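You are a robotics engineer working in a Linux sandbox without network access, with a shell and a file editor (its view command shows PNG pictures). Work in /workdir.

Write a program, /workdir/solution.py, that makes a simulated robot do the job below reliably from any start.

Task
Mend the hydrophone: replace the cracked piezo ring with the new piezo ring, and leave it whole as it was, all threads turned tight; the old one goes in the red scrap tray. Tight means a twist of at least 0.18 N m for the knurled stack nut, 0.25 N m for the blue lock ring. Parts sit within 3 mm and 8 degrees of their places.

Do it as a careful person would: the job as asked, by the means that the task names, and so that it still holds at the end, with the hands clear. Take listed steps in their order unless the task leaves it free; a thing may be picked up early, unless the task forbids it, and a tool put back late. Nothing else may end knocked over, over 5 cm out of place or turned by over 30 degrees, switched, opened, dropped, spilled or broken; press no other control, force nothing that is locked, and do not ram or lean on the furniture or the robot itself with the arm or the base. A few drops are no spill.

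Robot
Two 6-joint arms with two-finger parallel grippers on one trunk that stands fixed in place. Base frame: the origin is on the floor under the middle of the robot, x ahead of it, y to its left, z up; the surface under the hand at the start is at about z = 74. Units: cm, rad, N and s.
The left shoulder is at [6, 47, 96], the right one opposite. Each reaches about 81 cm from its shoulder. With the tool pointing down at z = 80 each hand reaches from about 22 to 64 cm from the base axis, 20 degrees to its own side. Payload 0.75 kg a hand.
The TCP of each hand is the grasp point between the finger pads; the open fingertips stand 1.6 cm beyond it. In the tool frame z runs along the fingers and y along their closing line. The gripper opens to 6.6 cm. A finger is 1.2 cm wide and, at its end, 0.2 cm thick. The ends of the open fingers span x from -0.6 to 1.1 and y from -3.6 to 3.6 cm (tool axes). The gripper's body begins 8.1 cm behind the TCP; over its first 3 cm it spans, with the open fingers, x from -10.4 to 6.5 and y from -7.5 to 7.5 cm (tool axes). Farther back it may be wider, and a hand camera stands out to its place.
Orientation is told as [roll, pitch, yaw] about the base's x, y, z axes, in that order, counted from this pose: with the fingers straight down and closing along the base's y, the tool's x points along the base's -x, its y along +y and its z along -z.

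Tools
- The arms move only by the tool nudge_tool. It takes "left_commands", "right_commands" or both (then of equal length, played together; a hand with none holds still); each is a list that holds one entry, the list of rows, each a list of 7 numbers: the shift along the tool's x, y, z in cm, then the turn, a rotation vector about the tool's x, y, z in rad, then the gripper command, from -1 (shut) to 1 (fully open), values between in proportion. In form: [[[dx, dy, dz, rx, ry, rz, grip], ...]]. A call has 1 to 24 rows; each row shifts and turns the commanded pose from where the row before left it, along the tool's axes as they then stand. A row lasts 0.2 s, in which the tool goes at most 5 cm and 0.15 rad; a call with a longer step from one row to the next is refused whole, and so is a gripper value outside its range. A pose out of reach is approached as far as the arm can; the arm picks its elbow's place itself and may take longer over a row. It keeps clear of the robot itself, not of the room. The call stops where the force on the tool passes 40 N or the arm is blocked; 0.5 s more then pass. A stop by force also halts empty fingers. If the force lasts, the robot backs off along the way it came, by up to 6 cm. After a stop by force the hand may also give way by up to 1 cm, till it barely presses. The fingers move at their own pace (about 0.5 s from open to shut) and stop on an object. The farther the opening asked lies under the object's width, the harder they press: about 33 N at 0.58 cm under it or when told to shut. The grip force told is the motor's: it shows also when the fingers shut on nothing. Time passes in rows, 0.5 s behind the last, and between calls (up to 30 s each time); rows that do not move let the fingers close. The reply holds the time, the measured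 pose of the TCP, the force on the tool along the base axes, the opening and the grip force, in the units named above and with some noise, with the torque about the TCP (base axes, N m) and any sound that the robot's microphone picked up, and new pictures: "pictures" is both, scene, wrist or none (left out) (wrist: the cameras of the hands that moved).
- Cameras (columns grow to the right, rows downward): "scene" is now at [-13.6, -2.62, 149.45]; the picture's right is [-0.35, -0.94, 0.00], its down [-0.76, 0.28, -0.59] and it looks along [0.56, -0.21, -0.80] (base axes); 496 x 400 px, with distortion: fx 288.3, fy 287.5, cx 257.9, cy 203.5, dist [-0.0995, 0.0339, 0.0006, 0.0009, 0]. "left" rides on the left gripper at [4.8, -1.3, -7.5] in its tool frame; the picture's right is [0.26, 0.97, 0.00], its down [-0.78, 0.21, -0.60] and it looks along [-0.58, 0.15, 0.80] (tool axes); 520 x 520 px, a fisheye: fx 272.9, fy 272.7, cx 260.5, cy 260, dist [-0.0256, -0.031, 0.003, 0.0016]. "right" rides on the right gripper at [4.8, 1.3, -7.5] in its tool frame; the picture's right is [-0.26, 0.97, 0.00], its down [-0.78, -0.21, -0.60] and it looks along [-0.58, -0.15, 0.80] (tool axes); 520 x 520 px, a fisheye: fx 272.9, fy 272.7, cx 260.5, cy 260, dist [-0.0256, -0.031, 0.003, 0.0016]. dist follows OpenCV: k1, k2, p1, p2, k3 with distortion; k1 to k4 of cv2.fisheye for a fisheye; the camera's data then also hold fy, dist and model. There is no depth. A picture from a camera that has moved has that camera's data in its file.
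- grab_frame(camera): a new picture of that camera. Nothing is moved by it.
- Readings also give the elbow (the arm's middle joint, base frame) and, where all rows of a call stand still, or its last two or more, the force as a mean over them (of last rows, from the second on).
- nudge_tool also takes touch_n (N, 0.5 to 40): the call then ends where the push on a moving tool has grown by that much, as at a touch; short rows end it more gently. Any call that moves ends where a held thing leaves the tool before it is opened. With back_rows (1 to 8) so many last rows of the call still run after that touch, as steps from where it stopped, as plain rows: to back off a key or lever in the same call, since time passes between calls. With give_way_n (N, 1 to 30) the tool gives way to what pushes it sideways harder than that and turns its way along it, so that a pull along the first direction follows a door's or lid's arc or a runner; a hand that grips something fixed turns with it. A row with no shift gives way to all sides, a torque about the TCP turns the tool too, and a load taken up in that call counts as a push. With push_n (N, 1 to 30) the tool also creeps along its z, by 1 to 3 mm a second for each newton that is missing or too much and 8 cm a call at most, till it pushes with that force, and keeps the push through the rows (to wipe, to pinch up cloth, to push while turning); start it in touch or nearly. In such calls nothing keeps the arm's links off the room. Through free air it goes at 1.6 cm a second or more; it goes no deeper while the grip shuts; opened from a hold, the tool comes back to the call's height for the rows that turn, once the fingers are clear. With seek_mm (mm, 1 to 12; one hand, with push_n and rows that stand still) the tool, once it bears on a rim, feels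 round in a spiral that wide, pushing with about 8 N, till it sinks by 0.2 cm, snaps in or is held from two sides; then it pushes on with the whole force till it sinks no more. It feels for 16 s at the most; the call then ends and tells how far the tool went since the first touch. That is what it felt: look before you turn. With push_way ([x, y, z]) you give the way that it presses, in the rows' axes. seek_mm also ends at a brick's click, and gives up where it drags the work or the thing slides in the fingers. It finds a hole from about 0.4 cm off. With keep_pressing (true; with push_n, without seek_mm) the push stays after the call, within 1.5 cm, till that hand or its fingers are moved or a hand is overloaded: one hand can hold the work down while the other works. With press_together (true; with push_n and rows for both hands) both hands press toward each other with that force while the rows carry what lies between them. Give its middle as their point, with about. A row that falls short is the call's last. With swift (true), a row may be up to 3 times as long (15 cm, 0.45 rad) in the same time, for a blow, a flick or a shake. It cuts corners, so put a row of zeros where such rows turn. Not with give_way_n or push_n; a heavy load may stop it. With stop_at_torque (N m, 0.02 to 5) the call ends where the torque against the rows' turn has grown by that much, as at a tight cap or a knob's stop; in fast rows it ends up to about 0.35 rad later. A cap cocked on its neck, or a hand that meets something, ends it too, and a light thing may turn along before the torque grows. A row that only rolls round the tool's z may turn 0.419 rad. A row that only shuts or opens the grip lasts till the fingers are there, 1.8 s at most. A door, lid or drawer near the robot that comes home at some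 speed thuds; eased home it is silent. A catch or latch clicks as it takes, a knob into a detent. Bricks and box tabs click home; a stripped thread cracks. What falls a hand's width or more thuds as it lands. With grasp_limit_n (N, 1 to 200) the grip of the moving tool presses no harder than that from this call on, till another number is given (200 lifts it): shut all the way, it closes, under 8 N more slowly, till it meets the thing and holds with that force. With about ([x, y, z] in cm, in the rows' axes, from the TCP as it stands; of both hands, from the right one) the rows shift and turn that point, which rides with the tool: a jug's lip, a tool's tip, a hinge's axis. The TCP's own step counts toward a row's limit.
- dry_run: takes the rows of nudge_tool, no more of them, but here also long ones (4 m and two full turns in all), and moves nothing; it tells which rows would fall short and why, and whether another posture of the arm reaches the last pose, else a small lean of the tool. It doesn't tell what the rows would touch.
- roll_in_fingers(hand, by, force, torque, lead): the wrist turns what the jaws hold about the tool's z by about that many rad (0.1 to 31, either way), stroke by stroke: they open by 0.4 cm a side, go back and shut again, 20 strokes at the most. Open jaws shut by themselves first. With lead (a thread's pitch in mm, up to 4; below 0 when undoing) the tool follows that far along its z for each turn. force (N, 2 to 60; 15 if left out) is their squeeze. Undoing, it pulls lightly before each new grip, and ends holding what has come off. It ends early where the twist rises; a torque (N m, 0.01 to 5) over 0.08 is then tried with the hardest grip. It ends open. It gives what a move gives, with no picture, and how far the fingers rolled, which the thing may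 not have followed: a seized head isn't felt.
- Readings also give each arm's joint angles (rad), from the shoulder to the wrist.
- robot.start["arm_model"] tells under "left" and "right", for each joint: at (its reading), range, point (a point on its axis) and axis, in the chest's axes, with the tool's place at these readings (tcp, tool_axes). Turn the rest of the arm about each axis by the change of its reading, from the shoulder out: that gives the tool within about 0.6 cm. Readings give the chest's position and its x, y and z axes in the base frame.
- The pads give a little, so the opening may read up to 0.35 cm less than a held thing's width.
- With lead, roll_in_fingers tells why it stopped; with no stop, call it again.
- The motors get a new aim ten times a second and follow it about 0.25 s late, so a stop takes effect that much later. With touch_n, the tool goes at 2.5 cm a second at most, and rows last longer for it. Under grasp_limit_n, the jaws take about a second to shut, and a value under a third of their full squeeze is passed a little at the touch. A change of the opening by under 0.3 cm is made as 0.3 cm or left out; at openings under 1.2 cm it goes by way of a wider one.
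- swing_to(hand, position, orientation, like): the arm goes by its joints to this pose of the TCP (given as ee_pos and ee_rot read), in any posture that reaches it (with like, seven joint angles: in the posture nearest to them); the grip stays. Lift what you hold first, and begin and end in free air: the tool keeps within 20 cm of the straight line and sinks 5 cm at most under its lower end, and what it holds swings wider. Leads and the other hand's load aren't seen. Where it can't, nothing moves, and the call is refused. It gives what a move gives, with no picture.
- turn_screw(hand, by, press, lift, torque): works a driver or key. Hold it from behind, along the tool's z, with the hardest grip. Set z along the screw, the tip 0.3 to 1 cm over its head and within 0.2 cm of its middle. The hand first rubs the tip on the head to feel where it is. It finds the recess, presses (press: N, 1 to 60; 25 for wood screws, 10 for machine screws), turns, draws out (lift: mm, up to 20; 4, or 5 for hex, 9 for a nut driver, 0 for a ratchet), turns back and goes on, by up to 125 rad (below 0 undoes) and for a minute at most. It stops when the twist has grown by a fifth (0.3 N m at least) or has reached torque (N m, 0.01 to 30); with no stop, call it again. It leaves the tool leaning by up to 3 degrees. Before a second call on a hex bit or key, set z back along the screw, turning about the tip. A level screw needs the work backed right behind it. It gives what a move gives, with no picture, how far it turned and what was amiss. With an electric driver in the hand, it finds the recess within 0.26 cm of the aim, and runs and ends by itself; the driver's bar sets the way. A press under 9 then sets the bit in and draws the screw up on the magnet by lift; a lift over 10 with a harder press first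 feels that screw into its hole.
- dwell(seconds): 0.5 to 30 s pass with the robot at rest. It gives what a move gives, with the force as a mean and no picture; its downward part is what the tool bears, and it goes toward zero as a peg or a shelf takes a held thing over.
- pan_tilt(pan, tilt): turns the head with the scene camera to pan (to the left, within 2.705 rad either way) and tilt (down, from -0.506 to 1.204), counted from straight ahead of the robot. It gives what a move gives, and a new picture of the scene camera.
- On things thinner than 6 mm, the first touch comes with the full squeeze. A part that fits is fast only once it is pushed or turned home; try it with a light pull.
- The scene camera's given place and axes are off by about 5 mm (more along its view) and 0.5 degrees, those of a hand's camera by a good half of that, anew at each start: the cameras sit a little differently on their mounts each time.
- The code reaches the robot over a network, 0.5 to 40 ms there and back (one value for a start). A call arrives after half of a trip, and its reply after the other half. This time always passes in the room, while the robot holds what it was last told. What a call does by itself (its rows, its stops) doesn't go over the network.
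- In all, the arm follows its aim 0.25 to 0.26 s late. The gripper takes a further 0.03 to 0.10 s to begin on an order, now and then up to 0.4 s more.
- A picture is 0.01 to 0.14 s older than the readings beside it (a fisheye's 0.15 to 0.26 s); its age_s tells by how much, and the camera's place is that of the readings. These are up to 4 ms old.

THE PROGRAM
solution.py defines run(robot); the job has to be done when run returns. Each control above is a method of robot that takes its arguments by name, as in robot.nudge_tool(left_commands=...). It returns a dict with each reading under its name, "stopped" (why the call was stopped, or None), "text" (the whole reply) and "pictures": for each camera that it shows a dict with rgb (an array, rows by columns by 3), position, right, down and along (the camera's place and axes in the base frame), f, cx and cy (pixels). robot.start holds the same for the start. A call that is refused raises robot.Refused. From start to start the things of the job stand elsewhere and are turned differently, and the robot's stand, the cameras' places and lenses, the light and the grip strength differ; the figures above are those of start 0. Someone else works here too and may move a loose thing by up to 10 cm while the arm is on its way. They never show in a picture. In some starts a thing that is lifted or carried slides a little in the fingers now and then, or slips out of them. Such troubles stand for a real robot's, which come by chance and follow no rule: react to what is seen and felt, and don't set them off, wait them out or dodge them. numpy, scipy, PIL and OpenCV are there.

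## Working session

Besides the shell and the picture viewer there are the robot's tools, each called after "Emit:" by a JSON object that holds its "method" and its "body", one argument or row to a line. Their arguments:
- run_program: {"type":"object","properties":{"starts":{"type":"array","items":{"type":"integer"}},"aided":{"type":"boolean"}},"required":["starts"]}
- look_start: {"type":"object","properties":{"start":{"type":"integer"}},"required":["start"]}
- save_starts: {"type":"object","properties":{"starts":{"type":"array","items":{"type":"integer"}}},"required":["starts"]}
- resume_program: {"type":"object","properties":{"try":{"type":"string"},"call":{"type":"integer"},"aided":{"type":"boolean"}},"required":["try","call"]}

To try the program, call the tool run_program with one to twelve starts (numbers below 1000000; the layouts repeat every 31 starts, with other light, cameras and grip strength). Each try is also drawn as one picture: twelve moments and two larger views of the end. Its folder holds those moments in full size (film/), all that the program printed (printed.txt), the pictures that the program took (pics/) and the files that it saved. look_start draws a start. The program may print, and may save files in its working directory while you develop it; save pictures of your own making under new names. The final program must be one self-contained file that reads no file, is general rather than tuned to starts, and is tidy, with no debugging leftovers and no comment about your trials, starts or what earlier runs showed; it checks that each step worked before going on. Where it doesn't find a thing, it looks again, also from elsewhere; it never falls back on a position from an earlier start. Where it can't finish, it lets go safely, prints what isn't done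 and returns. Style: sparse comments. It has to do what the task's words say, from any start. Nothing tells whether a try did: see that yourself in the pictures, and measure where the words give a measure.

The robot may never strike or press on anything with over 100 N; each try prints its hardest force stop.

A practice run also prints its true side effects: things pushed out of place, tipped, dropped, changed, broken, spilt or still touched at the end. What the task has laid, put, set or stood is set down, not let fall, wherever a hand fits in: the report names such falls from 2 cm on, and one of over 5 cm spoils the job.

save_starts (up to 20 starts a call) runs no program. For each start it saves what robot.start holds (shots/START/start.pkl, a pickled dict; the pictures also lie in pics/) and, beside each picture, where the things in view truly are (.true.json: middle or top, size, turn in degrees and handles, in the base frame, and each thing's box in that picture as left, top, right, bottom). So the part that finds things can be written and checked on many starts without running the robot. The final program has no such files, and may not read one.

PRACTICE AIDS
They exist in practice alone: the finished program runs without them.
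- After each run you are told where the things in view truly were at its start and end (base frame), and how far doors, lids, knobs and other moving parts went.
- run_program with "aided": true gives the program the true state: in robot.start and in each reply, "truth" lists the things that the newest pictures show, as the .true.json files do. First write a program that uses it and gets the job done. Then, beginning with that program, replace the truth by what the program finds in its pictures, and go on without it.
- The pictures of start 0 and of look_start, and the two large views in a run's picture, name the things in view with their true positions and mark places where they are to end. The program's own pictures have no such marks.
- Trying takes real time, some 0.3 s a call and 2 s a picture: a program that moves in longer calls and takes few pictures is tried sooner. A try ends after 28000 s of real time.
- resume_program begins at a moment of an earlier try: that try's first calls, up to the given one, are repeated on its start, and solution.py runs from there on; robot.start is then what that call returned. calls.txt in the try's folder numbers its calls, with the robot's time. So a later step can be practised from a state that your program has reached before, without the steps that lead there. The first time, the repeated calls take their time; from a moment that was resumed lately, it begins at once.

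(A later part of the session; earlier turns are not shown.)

View /tmp/a.png

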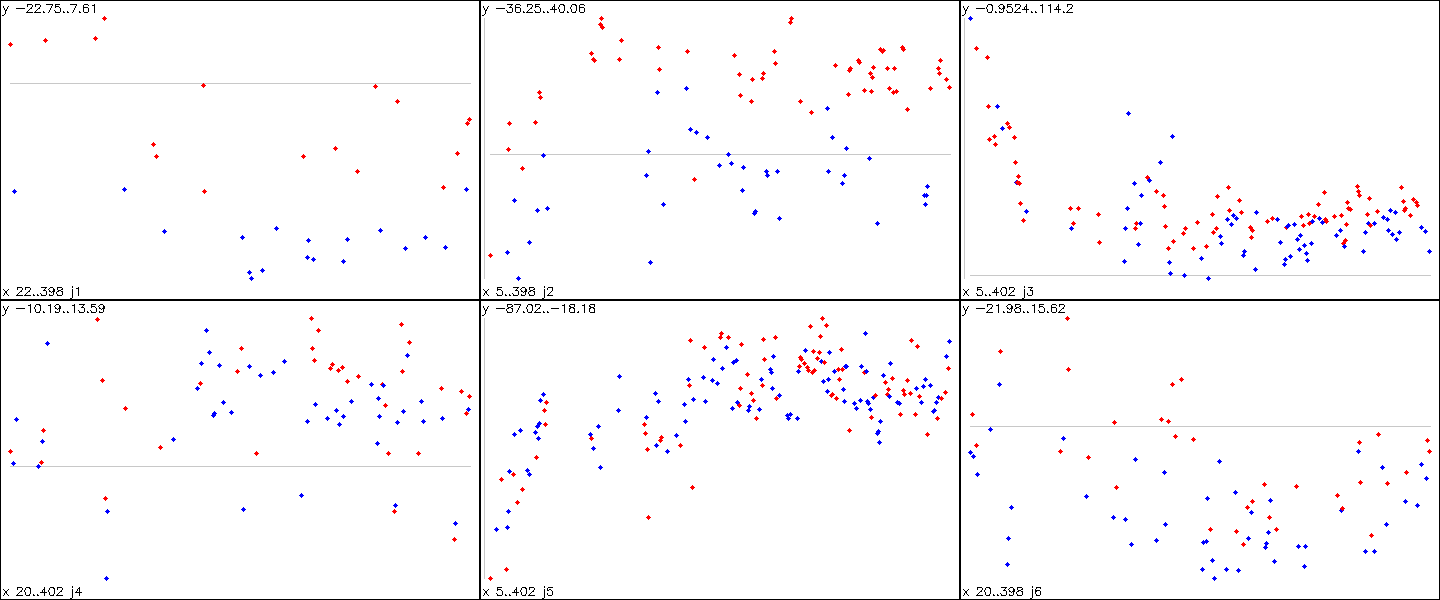

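```bash
cd /workdir; wc -l src/* dev/*; cat dev/mk.sh
```

```text
   118 src/a_geom.py
   107 src/b_view.py
   137 src/c_shape.py
   226 src/d_arm.py
    92 src/e_find.py
    61 src/f_calib.py
    57 src/g_room.py
   104 src/h_plan.py
    48 src/i_part.py
   164 src/j_job.py
   234 src/k_job.py
    74 src/l_job.py
   163 src/m_job.py
    46 src/n_main.py
    28 dev/an1.py
    45 dev/an10.py
     7 dev/an11.py
    13 dev/an12.py
    52 dev/an13.py
    65 dev/an14.py
    10 dev/an15.py
    18 dev/an16.py
     6 dev/an17.py
    19 dev/an18.py
    10 dev/an2.py
    38 dev/an3.py
    19 dev/an4.py
    37 dev/an5.py
    24 dev/an6.py
    23 dev/an7.py
    18 dev/an8.py
     7 dev/an9.py
    80 dev/ba.py
   112 dev/base.py
     2 dev/d.sh
    19 dev/e1.py
    14 dev/e10.py
    12 dev/e11.py
    17 dev/e12.py
    13 dev/e13.py
    15 dev/e14.py
    13 dev/e15.py
    18 dev/e16.py
    15 dev/e17.py
    37 dev/e18.py
    21 dev/e2.py
    12 dev/e3.py
    10 dev/e4.py
    12 dev/e5.py
    19 dev/e6.py
    19 dev/e7.py
    12 dev/e8.py
    10 dev/e9.py
    32 dev/f1.py
    25 dev/f2.py
    16 dev/f3.py
    19 dev/f4.py
    30 dev/f5.py
    10 dev/fits.py
    11 dev/g1.py
    42 dev/g2.py
    61 dev/hack.py
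    11 dev/lay.py
    11 dev/lg.py
    30 dev/lib.py
     2 dev/mk.sh
    15 dev/pics.py
    16 dev/plot.py
    12 dev/t1.py
    11 dev/t2.py
    27 dev/t3.py
    15 dev/t4.py
    13 dev/t5.py
    12 dev/t6.py
     9 dev/t7.py
     8 dev/t8.py
    11 dev/w1.py
    13 dev/w2.py
    29 dev/w3.py
     9 dev/w4.py
    30 dev/w5.py
   100 dev/wrap.py
  3182 total
#!/bin/bash
cd /workdir; if [ -n "$1" ]; then cat src/*.py dev/wrap.py dev/$1.py > solution.py; else cat src/*.py > solution.py; fi; python -c "exec(open('/workdir/solution.py').read().replace(\"open('dbg.txt', 'w')\",'None'))" && wc -l solution.py
```

```bash
cd /workdir; cat src/a_geom.py src/b_view.py src/c_shape.py src/d_arm.py
```

```text
"""Replace the cracked piezo ring of the hydrophone. Lengths in cm, angles in rad."""
from collections import namedtuple
from copy import copy

import cv2
import numpy as np
from scipy.ndimage import maximum_filter
from scipy.optimize import least_squares
from scipy.spatial.transform import Rotation

TABLE = 74.0
PAD = np.array([0.37, 0, 1.6])  # from the TCP to the middle of the fingertips: the point that all poses refer to
UP = np.array([0., 0., 1.])
DOWN = np.diag([-1., 1., -1.])
norm = np.linalg.norm
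rad = np.radians
TURN = 2 * np.pi


class Trouble(Exception):
    """A step could not be finished."""


class Dropped(Trouble):
    """What the hand held has left it."""


def unit(v):
    return v / norm(v, axis=-1, keepdims=True)


def wrap(a):
    return (a + np.pi) % (2 * np.pi) - np.pi


def rotation(v):
    return cv2.Rodrigues(np.asarray(v, float))[0]


def rotvec(R):
    return Rotation.from_matrix(R).as_rotvec()


def heading(a):
    return np.array([np.cos(a), np.sin(a), 0.])


def bearing(v):
    return np.arctan2(v[1], v[0])


def at(xy, z):
    return np.array([xy[0], xy[1], z], float)


def gap(a, b):
    return np.hypot(a[0] - b[0], a[1] - b[1])


def tool(yaw, lean=0.):
    """Fingers down, leaning forward along yaw; the camera trails and the bracket leads."""
    return rotation(yaw * UP) @ rotation([0, -lean, 0]) @ DOWN


def flipped(yaw, lean):
    """As tool(), rolled by half a turn: the camera is on top."""
    return tool(yaw, lean) @ np.diag([-1., -1., 1.])


def upright(axis):
    """The least rotation that takes the vertical to axis."""
    return rotation(np.cross(UP, axis) / np.sinc(np.arccos(np.clip(axis[2], -1, 1)) / np.pi))


class Kinematics:
    def __init__(self, start, side):
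        model = start['arm_model'][side]
        self.used = [i for i, a in enumerate(model['axis']) if norm(a) > 0.5]
        axes, origin = np.array(start['chest axes'], float).T, np.array(start['chest position'], float)
        self.zero = np.array(model['at'])[self.used]
        self.range = np.array(model['range'])[self.used]
        self.points = np.array(model['point'])[self.used] @ axes.T + origin
        self.axes = unit(np.array(model['axis'])[self.used] @ axes.T)
        self.frame = Rotation.from_matrix(axes @ np.array(model['tool_axes']).T).as_matrix()
        self.pad = axes @ np.array(model['tcp']) + origin + self.frame @ PAD
        self.shoulder = self.points[1]

    def forward(self, q, jacobian=False):
        R, t, axes, points = np.eye(3), np.zeros(3), [], []
        for axis, point, angle in zip(self.axes, self.points, q - self.zero):
            axes.append(R @ axis)
            points.append(R @ point + t)
            Q = rotation(axis * angle)
            t, R = R @ (point - Q @ point) + t, R @ Q
        p = R @ self.pad + t
        if not jacobian:
            return p, R @ self.frame
        axes = np.array(axes)
        return p, R @ self.frame, np.vstack([np.cross(axes, p - np.array(points)).T, axes.T])

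    def inverse(self, p, R, q):
        """Joints for a pose near q, and the error that is left."""
        weight = np.array([1, 1, 1, 30, 30, 30.])
        q = np.array(q, float)
        for _ in range(40):
            p0, R0, J = self.forward(q, True)
            e = np.r_[p - p0, rotvec(R @ R0.T)] * weight
            if norm(e) < 1e-3:
                break
            J = J * weight[:, None]
            step = np.linalg.solve(J.T @ J + 0.05 * np.eye(6), J.T @ e)
            q = q + step * min(1, 0.3 / np.abs(step).max())
        return q, norm(e)

    def room(self, q):
        return min((q - self.range[:, 0]).min(), (self.range[:, 1] - q).min())


# A finger's corners, and the lines along which it stands out against what lies behind it, for a shut gripper.
FINGER_HULL = np.array([(1.05, 0, 1.6), (-0.1, 0, 1.6), (1.05, 0.25, 1.6), (2.6, 0, -4.4), (2.6, 1.8, -4.4),
                        (-1.5, 0, -6.5), (-1.5, 2.5, -6.5), (3.5, 0.1, -5.2), (3.5, 3.5, -5.2), (3.0, 0.1, -6.8),
                        (3.0, 3.5, -6.8)]) - PAD
FINGER_LINES = np.array([[(0.925, 0.33, 1.37), (1.533, 1.61, -1.62)], [(0.15, 0, 1.6), (0.635, 0, 1.6)],
                         [(-1.41, 0.36, -2.08), (-0.17, 0.02, 1.37)]]) - PAD


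class View:
    """A picture with its lens and its pose in the base frame."""

    def __init__(self, picture):
        self.rgb = picture['rgb']
        self.image = cv2.GaussianBlur(self.rgb.astype(np.float32), (0, 0), 0.7)
        self.p = np.array(picture['position'], float)
        axes = np.array([picture['right'], picture['down'], picture['along']], float).T
        self.R = Rotation.from_matrix(axes).as_matrix()
        self.f = np.array([picture['f'], picture.get('fy', picture['f'])])
        self.c = np.array([picture['cx'], picture['cy']])
        self.k = np.array(picture['dist'], float)
        self.fisheye = picture.get('model') == 'fisheye'
        self.hand = None

    def pixels(self, X):
        k = self.k
        if self.fisheye:
            r = np.hypot(X[..., 0], X[..., 1]) + 1e-12
            t = np.arctan2(r, X[..., 2])
            s = np.minimum(t * t, 1.5)
            d = t * (1 + s * (k[0] + s * (k[1] + s * (k[2] + s * k[3]))))
            return X[..., :2] * (d / r)[..., None] * self.f + self.c
        depth = np.maximum(X[..., 2], 1e-3)
        x, y = X[..., 0] / depth, X[..., 1] / depth
        s = np.minimum(x * x + y * y, 2.)
        g = 1 + s * (k[0] + s * (k[1] + s * k[4]))
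        return np.stack([x * g + 2 * k[2] * x * y + k[3] * (s + 2 * x * x),
                         y * g + k[2] * (s + 2 * y * y) + 2 * k[3] * x * y], -1) * self.f + self.c

    def project(self, X):
        return self.pixels((np.asarray(X, float) - self.p) @ self.R)

    def sample(self, image, uv):
        uv = np.asarray(uv, np.float32)
        flat = uv.reshape(-1, 2)
        n = len(flat)
        flat = np.vstack([flat, np.zeros((-n % 256 + 256, 2), np.float32)]).reshape(-1, 256, 2)
        out = cv2.remap(image, flat, None, cv2.INTER_LINEAR, borderMode=cv2.BORDER_REPLICATE)
        return out.reshape(-1, *image.shape[2:])[:n].reshape(*uv.shape[:-1], *image.shape[2:])

    def sees(self, X, margin=0.12):
        """Which points lie in the picture and clear of the camera's own fingers."""
        uv = self.project(X)
        size = np.array(self.rgb.shape[1::-1])
        seen = ((uv > 3) & (uv < size - 4)).all(-1)
        if self.fisheye:
            seen &= norm(uv - self.c, axis=-1) < 0.52 * size[0]
        if self.hand is None:
            return seen
        p, R, width = self.hand
        eye, local = (self.p - p) @ R, (X - p) @ R
        for side in (-1, 1):
            corners = np.array([[x + margin * sx, side * (width / 2 + y + margin * sy), z + margin]
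                                for x, y, z in FINGER_HULL for sx in (-1, 1) for sy in (-1, 1)])
            mask = np.zeros(self.rgb.shape[:2], np.uint8)
            cv2.fillConvexPoly(mask, cv2.convexHull(self.project(corners @ R.T + p).astype(np.int32)), 1)
            beyond = np.maximum(side * local[..., 1], side * eye[1]) > width / 2 - margin
            seen &= ~(beyond & (self.sample(mask, uv) > 0))
        return seen

    def normals(self, X, tangents):
        uv = self.project(X)
        t = unit(self.project(X + 0.01 * tangents) - uv)
        return uv, np.stack([t[:, 1], -t[:, 0]], -1)

    def edges(self, uv, normal, reach, colour=None):
        """Offset and strength of the best edge along each normal; colour asks for one kind of step."""
        t = np.arange(-reach - 1, reach + 1.01, 0.5)
        line = uv[:, None] + t[None, :, None] * normal[:, None]
        along = np.stack([-normal[:, 1], normal[:, 0]], -1)[:, None]
        profile = sum(self.sample(self.image, line + s * along) for s in (-1, 0, 1)) / 3
        step = profile[:, 2:] - profile[:, :-2]
        g = norm(step, axis=-1) if colour is None else step @ colour
        t = t[2:-2]
        a, b, c = g[:, :-2], g[:, 1:-1], g[:, 2:]
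        merit = np.where((b >= a) & (b >= c) & (b > 0), np.sqrt(np.abs(b)) / (1 + (t / reach) ** 2), 0)
        i, k = np.arange(len(uv)), merit.argmax(1)
        a, b, c = a[i, k], b[i, k], c[i, k]
        fine = np.clip(0.5 * (a - c) / np.minimum(a - 2 * b + c, -1e-6), -1, 1)
        return t[k] + 0.5 * fine, np.where(merit[i, k] > 0, b, 0)

    def rays(self, uv):
        m = (np.asarray(uv, float) - self.c) / self.f
        X = np.concatenate([m, np.ones_like(m[..., :1])], -1)
        if self.fisheye:
            d = np.hypot(m[..., 0], m[..., 1]) + 1e-12
            t = d
            for _ in range(10):
                t = np.minimum(d / np.polyval([*self.k[::-1], 1], np.minimum(t * t, 1.5)), 1.5)
            X[..., :2] *= (np.tan(t) / d)[..., None]
        else:
            for _ in range(10):
                X[..., :2] += m - (self.pixels(X) - self.c) / self.f
        return unit(X) @ self.R.T

    def on_level(self, uv, z):
        ray = self.rays(uv)
        return self.p + ray * ((z - self.p[2]) / np.minimum(ray[..., 2], -1e-3))[..., None]


# A turned shape, heights from its foot: solids (radius, bore, bottom, top), rims (radius, height) and
# sides (radius, bottom, top).
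Shape = namedtuple('Shape', 'solids rims sides top')
Fit = namedtuple('Fit', 'foot axis score')


def unhidden(shape, points, eye):
    """Which points the shape does not hide from the eye, all in the shape's own frame."""
    seen, ray = np.ones(len(points), bool), eye - points
    rise = np.where(np.abs(ray[:, 2]) < 1e-6, 1e-6, ray[:, 2])
    nearest = -(points[:, :2] * ray[:, :2]).sum(1) / ((ray[:, :2] ** 2).sum(1) + 1e-9)
    for r, bore, z0, z1 in shape.solids:
        ends = (np.array([[z0 + 0.02], [z1 - 0.02]]) - points[:, 2]) / rise
        enter, leave = np.maximum(ends.min(0), 0), np.minimum(ends.max(0), 1)
        first, closest, last = (norm(points[:, :2] + s[:, None] * ray[:, :2], axis=1)
                                for s in (enter, np.clip(nearest, enter, leave), leave))
        seen &= (leave <= enter) | (closest > r - 0.01) | (np.maximum(first, last) < bore)
    return seen


def outline(shape, foot, axis, view):
    """Points and tangents of the edges that the view can see, in the shape's own frame."""
    Q = upright(axis)
    eye = (view.p - foot) @ Q
    points, tangents = [], []
    for r, z in shape.rims:
        a = np.linspace(0, 2 * np.pi, int(14 + 18 * r), endpoint=False)
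        points.append(np.c_[r * np.cos(a), r * np.sin(a), np.full(len(a), z)])
        tangents.append(np.c_[-np.sin(a), np.cos(a), 0 * a])
    for r, z0, z1 in shape.sides:
        if gap(eye, (0, 0)) > 1.1 * r:
            z = np.linspace(z0, z1, int(4 + 3 * (z1 - z0)))[1:-1]
            for s in (-1, 1):
                a = bearing(eye) + s * np.arccos(r / gap(eye, (0, 0)))
                points.append(r * heading(a) + z[:, None] * UP)
                tangents.append(np.tile(s * UP, (len(z), 1)))
    points, tangents = np.vstack(points), np.vstack(tangents)
    seen = view.sees(points @ Q.T + foot) & unhidden(shape, points, eye)
    return points[seen], tangents[seen]


def edge_scorer(view, blur):
    """A function that tells how well sets of points lie on edges of the right direction."""
    smooth = cv2.GaussianBlur(view.image, (0, 0), blur)
    gx, gy = cv2.Sobel(smooth, cv2.CV_32F, 1, 0, scale=0.125), cv2.Sobel(smooth, cv2.CV_32F, 0, 1, scale=0.125)
    tensor = np.dstack([(gx * gx).sum(2), (gx * gy).sum(2), (gy * gy).sum(2)])

    def score(points, normal):
        J, (nx, ny) = view.sample(tensor, view.project(points)), normal.T
        across = np.maximum(J[..., 0] * nx * nx + 2 * J[..., 1] * nx * ny + J[..., 2] * ny * ny, 0)
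        total = J[..., 0] + J[..., 2] + 1e-6
        return ((across / total) ** 8 * np.sqrt(total) / (np.sqrt(total) + 12 / blur)).mean(-1)
    return score


def search(view, shape, foot, side, rise, tilt, count=10):
    """The likeliest poses on a grid: shifted by up to side and rise, then tilted about the top."""
    points, tangents = outline(shape, foot, UP, view)
    high = np.flatnonzero(points[:, 2] > (shape.top - 2 if tilt else -1))
    if len(high) < 12:
        return []
    top, normal = foot + shape.top * UP, view.normals(points + foot, tangents)[1]
    pixel = norm(top - view.p) / view.f[0]
    step = max(1.2 * pixel, side / 36)
    span = np.arange(-np.ceil(side / step), np.ceil(side / step) + 1) * step
    ray = (top - view.p) / max(view.p[2] - top[2], 0.3 * norm(top - view.p))
    depths = np.linspace(-rise, rise, 1 + 2 * int(np.ceil(rise / 0.4)))
    shifts = np.stack(np.meshgrid(span, span, [0.], indexing='ij'), -1) + depths[:, None] * ray
    high, score = high[::1 + len(high) // 70], edge_scorer(view, 0.5 * step / pixel)
    merit = np.array([score(points[high] + foot + row[..., None, :], normal[high]) for row in shifts])
    merit -= 0.02 * (norm(shifts[..., :2], axis=-1) / side) ** 2
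    peaks = merit == maximum_filter(merit, 3)
    span = np.linspace(-tilt, tilt, 1 + 2 * int(tilt / 0.015))
    axes = unit(np.array([[x, y, 1] for x in span for y in span]))
    leaning = np.array([(points - shape.top * UP) @ upright(axis).T for axis in axes])
    poses = []
    for shift in shifts[peaks][np.argsort(-merit[peaks])[:count]]:
        axis = axes[np.argmax(score(leaning + top + shift, normal))]
        poses.append((top + shift - shape.top * axis, axis))
    return poses


def refine(view, shape, foot, axis, spread, tilt):
    """Pull a pose onto the edges; spread (x, y, z) and tilt say how far it may be off."""
    middle = foot + shape.top * axis
    sigma = np.r_[spread, tilt, tilt] + 1e-5
    x, score = np.zeros(5), 0.

    def pose(x):
        a = unit(axis + [x[3], x[4], 0])
        return middle + x[:3] - shape.top * a, a

    for reach in (2, 2, 1.5, 1.5):
        f, a = pose(x)
        points, tangents = outline(shape, f, a, view)
        if len(points) < 12:
            return Fit(f, a, 0.)
        Q = upright(a)
        uv, normal = view.normals(points @ Q.T + f, tangents @ Q.T)
        offset, strength = view.edges(uv, normal, reach)
        moved = [pose(x + d) for d in 1e-4 * np.eye(5)]
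        J = np.array([((view.project(points @ upright(a).T + f) - uv) * normal).sum(1) for f, a in moved]).T / 1e-4
        step = np.zeros(5)
        for _ in range(5):
            w = strength ** 2 / (strength ** 2 + 60) / (1 + ((J @ step - offset) / (0.3 * reach)) ** 2)
            step = np.linalg.solve(J.T * w @ J + np.diag(sigma ** -2), J.T @ (w * offset) - x / sigma ** 2)
        x = x + step
        score = np.mean(np.exp(-((J @ step - offset) / 0.7) ** 2) * strength ** 2 / (strength ** 2 + 20))
    return Fit(*pose(x), score)


def locate(view, shape, foot, side, rise=0.4, tilt=0.):
    """The best fit of a shape that stands about upright near foot, or None. Hops shake it off neighbouring edges."""
    def best(poses):
        fits = [refine(view, shape, *pose, [0.5, 0.5, 0.1 + rise / 2], 0.02 + tilt / 2) for pose in poses]
        return max(fits, key=lambda fit: fit.score, default=Fit(foot, UP, 0.))

    fit = best(search(view, shape, foot, side, rise, tilt))
    for _ in range(4):
        ray = fit.foot + shape.top * fit.axis - view.p
        hops = [0.011 * norm(ray) * heading(a) + s * min(0.05 * norm(ray), rise) * unit(ray)
                for a in np.arange(6) * np.pi / 3 for s in (-1, 0, 1)]
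        other = best([(fit.foot + hop, fit.axis) for hop in hops])
        if other.score < fit.score + 0.01:
            break
        fit = other
    return fit if fit.score > 0.35 else None


def standing(view, shape, fit, level, doubt=1.):
    """The foot of a fitted shape, slid along the line of sight to a known level unless that is further than doubt."""
    top = fit.foot + shape.top * fit.axis
    if abs(fit.foot[2] - level) < doubt:
        top = view.on_level(view.project(top), level + shape.top)
    return top - shape.top * UP


# How far each joint's command has to lead before friction lets the joint go.
PLAY = np.array([5.0, 11.5, 7.0, 1.6, 1.6, 5.5]) * 1e-3
SAG = np.array([0, -0.006, 0, 0, 0, 0])
PACE = np.array([0.14, 0.14, 0.14, 0.2, 0.2, 0.35])
OPENING = 6.6


class Link:
    """The robot, and its newest readings."""

    def __init__(self, robot):
        self.robot, self.reply = robot, robot.start

    def call(self, name, **arguments):
        try:
            reply = getattr(self.robot, name)(**arguments)
        except self.robot.Refused as refusal:
            raise Trouble(f'{name} was refused: {refusal}') from None
        if 'left_ee_pos' in reply:
            self.reply = reply
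        return reply


class Arm:
    """One arm. Joints q are the motors' readings plus the offsets found by calibration."""

    def __init__(self, link, side):
        self.link, self.side = link, side
        self.kin = Kinematics(link.robot.start, side)
        self.offset = np.zeros(6)
        self.opening = self.told = OPENING
        self.least_width = -1.
        self.solved = (None, None)
        self.command, self.bias = self.read_pose(), np.zeros(3)
        self.sights = []
        view = View(link.robot.start['pictures'][side])
        p, R = self.read_pose()
        self.eye, self.gaze = (view.p - p) @ R, R.T @ view.R

    def reading(self, name):
        return self.link.reply[f'{self.side}_{name}']

    def read_pose(self):
        R = Rotation.from_euler('xyz', self.reading('ee_rot')).as_matrix() @ DOWN
        return self.reading('ee_pos') + R @ PAD, R

    @property
    def motors(self):
        """The joint readings are coarse; the tool's reading refines them."""
        if self.solved[0] != self.link.reply['t']:
            coarse = np.array(self.reading('joint angles'))[self.kin.used]
            self.solved = self.link.reply['t'], self.kin.inverse(*self.read_pose(), coarse)[0]
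        return self.solved[1]

    @property
    def q(self):
        return self.motors + self.offset

    @property
    def p(self):
        return self.kin.forward(self.q)[0]

    @property
    def R(self):
        return self.kin.forward(self.q)[1]

    @property
    def width(self):
        return self.reading('grip_width')

    def facing(self, p):
        return bearing(p - self.kin.shoulder)

    def solve(self, p, R, near=None, room=0.06):
        """Joints for a pose, or None. Without near, the usual elbow-up posture with the wrist bent down."""
        if near is None:
            near = np.array([self.facing(p - 21 * R[:, 2]), 0.5, 1.3, 0, 1.2, 0])
            for _ in range(2):
                near[5] += rotvec(self.kin.forward(near)[1].T @ R)[2]
            q, miss = self.kin.inverse(p, R, near)
            q[5] = wrap(q[5])
            miss += q[4] < 0.25
        else:
            q, miss = self.kin.inverse(p, R, near)
        return q if miss < 0.02 and self.kin.room(q - self.offset) > room else None

    def reaches(self, p, R, *levels):
        return all(self.solve(at(p, z), R, room=0.12) is not None for z in (p[2], *levels))

    def line(self, p, R, step, start=None):
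        """Joints along the straight way to a pose."""
        q = self.q if start is None else start
        p0, R0 = self.kin.forward(q)
        turn, way = rotvec(R0.T @ R), []
        for s in np.linspace(0, 1, 2 + int(max(norm(p - p0) / step, norm(turn) / 0.12)))[1:]:
            q = self.solve(p0 + s * (p - p0), R0 @ rotation(s * turn), q, room=0.01)
            if q is None:
                raise Trouble(f'the {self.side} hand cannot reach {np.round(p, 1)}')
            way.append(q)
        return way

    def sweep(self, p, R, start):
        """Joints on the way to a pose in free air: the tool goes straight and turns as the joints do."""
        q = self.solve(p, R)
        if q is None:
            raise Trouble(f'the {self.side} hand cannot reach {np.round(p, 1)}')
        p0, way = self.kin.forward(start)[0], []
        for s in np.linspace(0, 1, 2 + int(max(norm(p - p0) / 4, np.abs((q - start) / PACE).max())))[1:]:
            between = start + s * (q - start)
            straight = self.solve(p0 + s * (p - p0), self.kin.forward(between)[1], between)
            way.append(between if straight is None else straight)
        return way

    def send(self, aims=(), may_stop=False, **options):
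        """Command motor angles in turn; a plain number among them is an opening for the jaws."""
        if self.opening != self.told or not len(aims):
            aims = [self.opening, *aims]
        rows = []
        for aim in aims:
            p0, R0 = self.command
            if np.isscalar(aim):
                self.opening = self.told = aim
            else:
                p, R = self.kin.forward(aim + SAG)
                self.command = p + self.bias, R
            p, R = self.command
            shift, turn = (p - R @ PAD - p0 + R0 @ PAD) @ R0, rotvec(R0.T @ R)
            n = 1 + int(max(norm(shift) / 4.9, norm(turn) / (0.44 if options.get('swift') else 0.148)))
            grip = float(np.clip(2 * self.opening / OPENING - 1, -1, 1))
            rows += [[*(shift @ rotation(turn * i / n) / n).tolist(), *(turn / n).tolist(), grip] for i in range(n)]
        for chunk in np.array_split(rows, 1 + (len(rows) - 1) // 24):
            reply = self.link.call('nudge_tool', **{f'{self.side}_commands': [chunk.tolist()]}, **options)
            if reply['stopped']:
                self.command, self.bias = self.read_pose(), self.bias * may_stop
                break
        if self.width < self.least_width:
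            self.least_width = -1.
            raise Dropped(f'the {self.side} hand lost its load at {np.round(self.p, 1)}')
        if reply['stopped'] and not may_stop:
            raise Trouble(f'the {self.side} hand was stopped at {np.round(self.p, 1)}: {reply["stopped"]}')
        return reply

    def follow(self, way, exact=False, **options):
        """Take the joints along a way, leading each by its play; an exact move ends in the middle of the play."""
        rest, lead, aims = self.motors, np.zeros(6), []
        for q in way:
            if np.isscalar(q):
                aims.append(q)
                continue
            moves = np.abs(q - self.offset - rest) > 0.2 * PLAY
            lead = np.where(moves, np.sign(q - self.offset - rest), lead)
            if exact and not aims:
                aims.append(rest + 0.8 * lead * PLAY)
            rest = np.where(moves, q - self.offset, rest)
            aims.append(rest + lead * PLAY)
        return self.send([*aims, aims[-1], *[rest + 0.3 * lead * PLAY] * exact], **options)

    def shift(self, p, R=None, step=3., **options):
        return self.follow(self.line(p, self.R if R is None else R, step), **options)

    def settle(self, p, R, within=0.1, step=1., tries=5):
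        """Move till the readings agree with a pose; true if they do. Only then is what the misses taught kept."""
        bias = self.bias
        for tried in range(tries + 1):
            if norm((self.p - p) / within) < 1 and norm(rotvec(self.R.T @ R)) < 0.04:
                return True
            if tried < tries:
                self.follow(self.line(p, R, step), exact=True)
                miss = np.clip(p - self.p, -0.6, 0.6)
                self.bias = self.bias + np.where(np.abs(miss) > 0.25, 0.7, 0.35) * miss
        if norm(self.p - p) > 0.25:
            self.bias = bias
        return False

    def orbit(self, p, yaw, by, step, rise=0., start=None):
        """Joints that turn the upright tool about the vertical through p."""
        q, way = self.q if start is None else start, []
        for s in np.linspace(0, 1, 2 + int(abs(by) / step))[1:]:
            q = self.solve(p + s * rise * UP, tool(yaw + s * by), q, room=0.01)
            if q is None:
                raise Trouble(f'the {self.side} wrist cannot turn that far')
            way.append(q)
        return way

    def go(self, p, R, level):
        """Up to a level, across and down again, unless the hand is as good as there."""
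        way = [self.q]
        if gap(self.p, p) > 4 or norm(rotvec(self.R.T @ R)) > 0.3:
            if self.p[2] < level - 0.7:
                way += self.line(at(self.p, level), self.R, 3.)
                way += way[-1:]
            way += self.sweep(at(p, max(level, p[2])), R, way[-1])
        if norm(self.kin.forward(way[-1])[0] - p) > 0.8:
            way += way[1:][-1:] + self.line(p, R, 3., way[-1])
        if way[1:]:
            self.follow(way[1:], swift=True)
        if norm(self.p - p) > 2.5:
            raise Trouble(f'the {self.side} arm got no further than {np.round(self.p, 1)}')

    def open(self, opening=OPENING):
        self.opening, self.least_width = opening, -1.
        self.send()

    def grip(self, force, low, high):
        """Shut the jaws; true if they stop between these widths."""
        self.opening = 0.
        self.send(grasp_limit_n=force)
        held = low <= self.width <= high
        self.least_width = low - 0.3 if held else -1.
        return held

    def relax(self):
        """Take the strain off whatever the hand touches."""
        self.send([self.motors])

    def look(self):
        view = View(self.send(pictures='wrist')['pictures'][self.side])
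        view.motors, view.width = self.motors, self.width
        return self.posed(view)

    def posed(self, view):
        p, R = self.kin.forward(view.motors + self.offset)
        view.p, view.R, view.hand = p + R @ self.eye, R @ self.gaze, (p, R, view.width)
        return view
```

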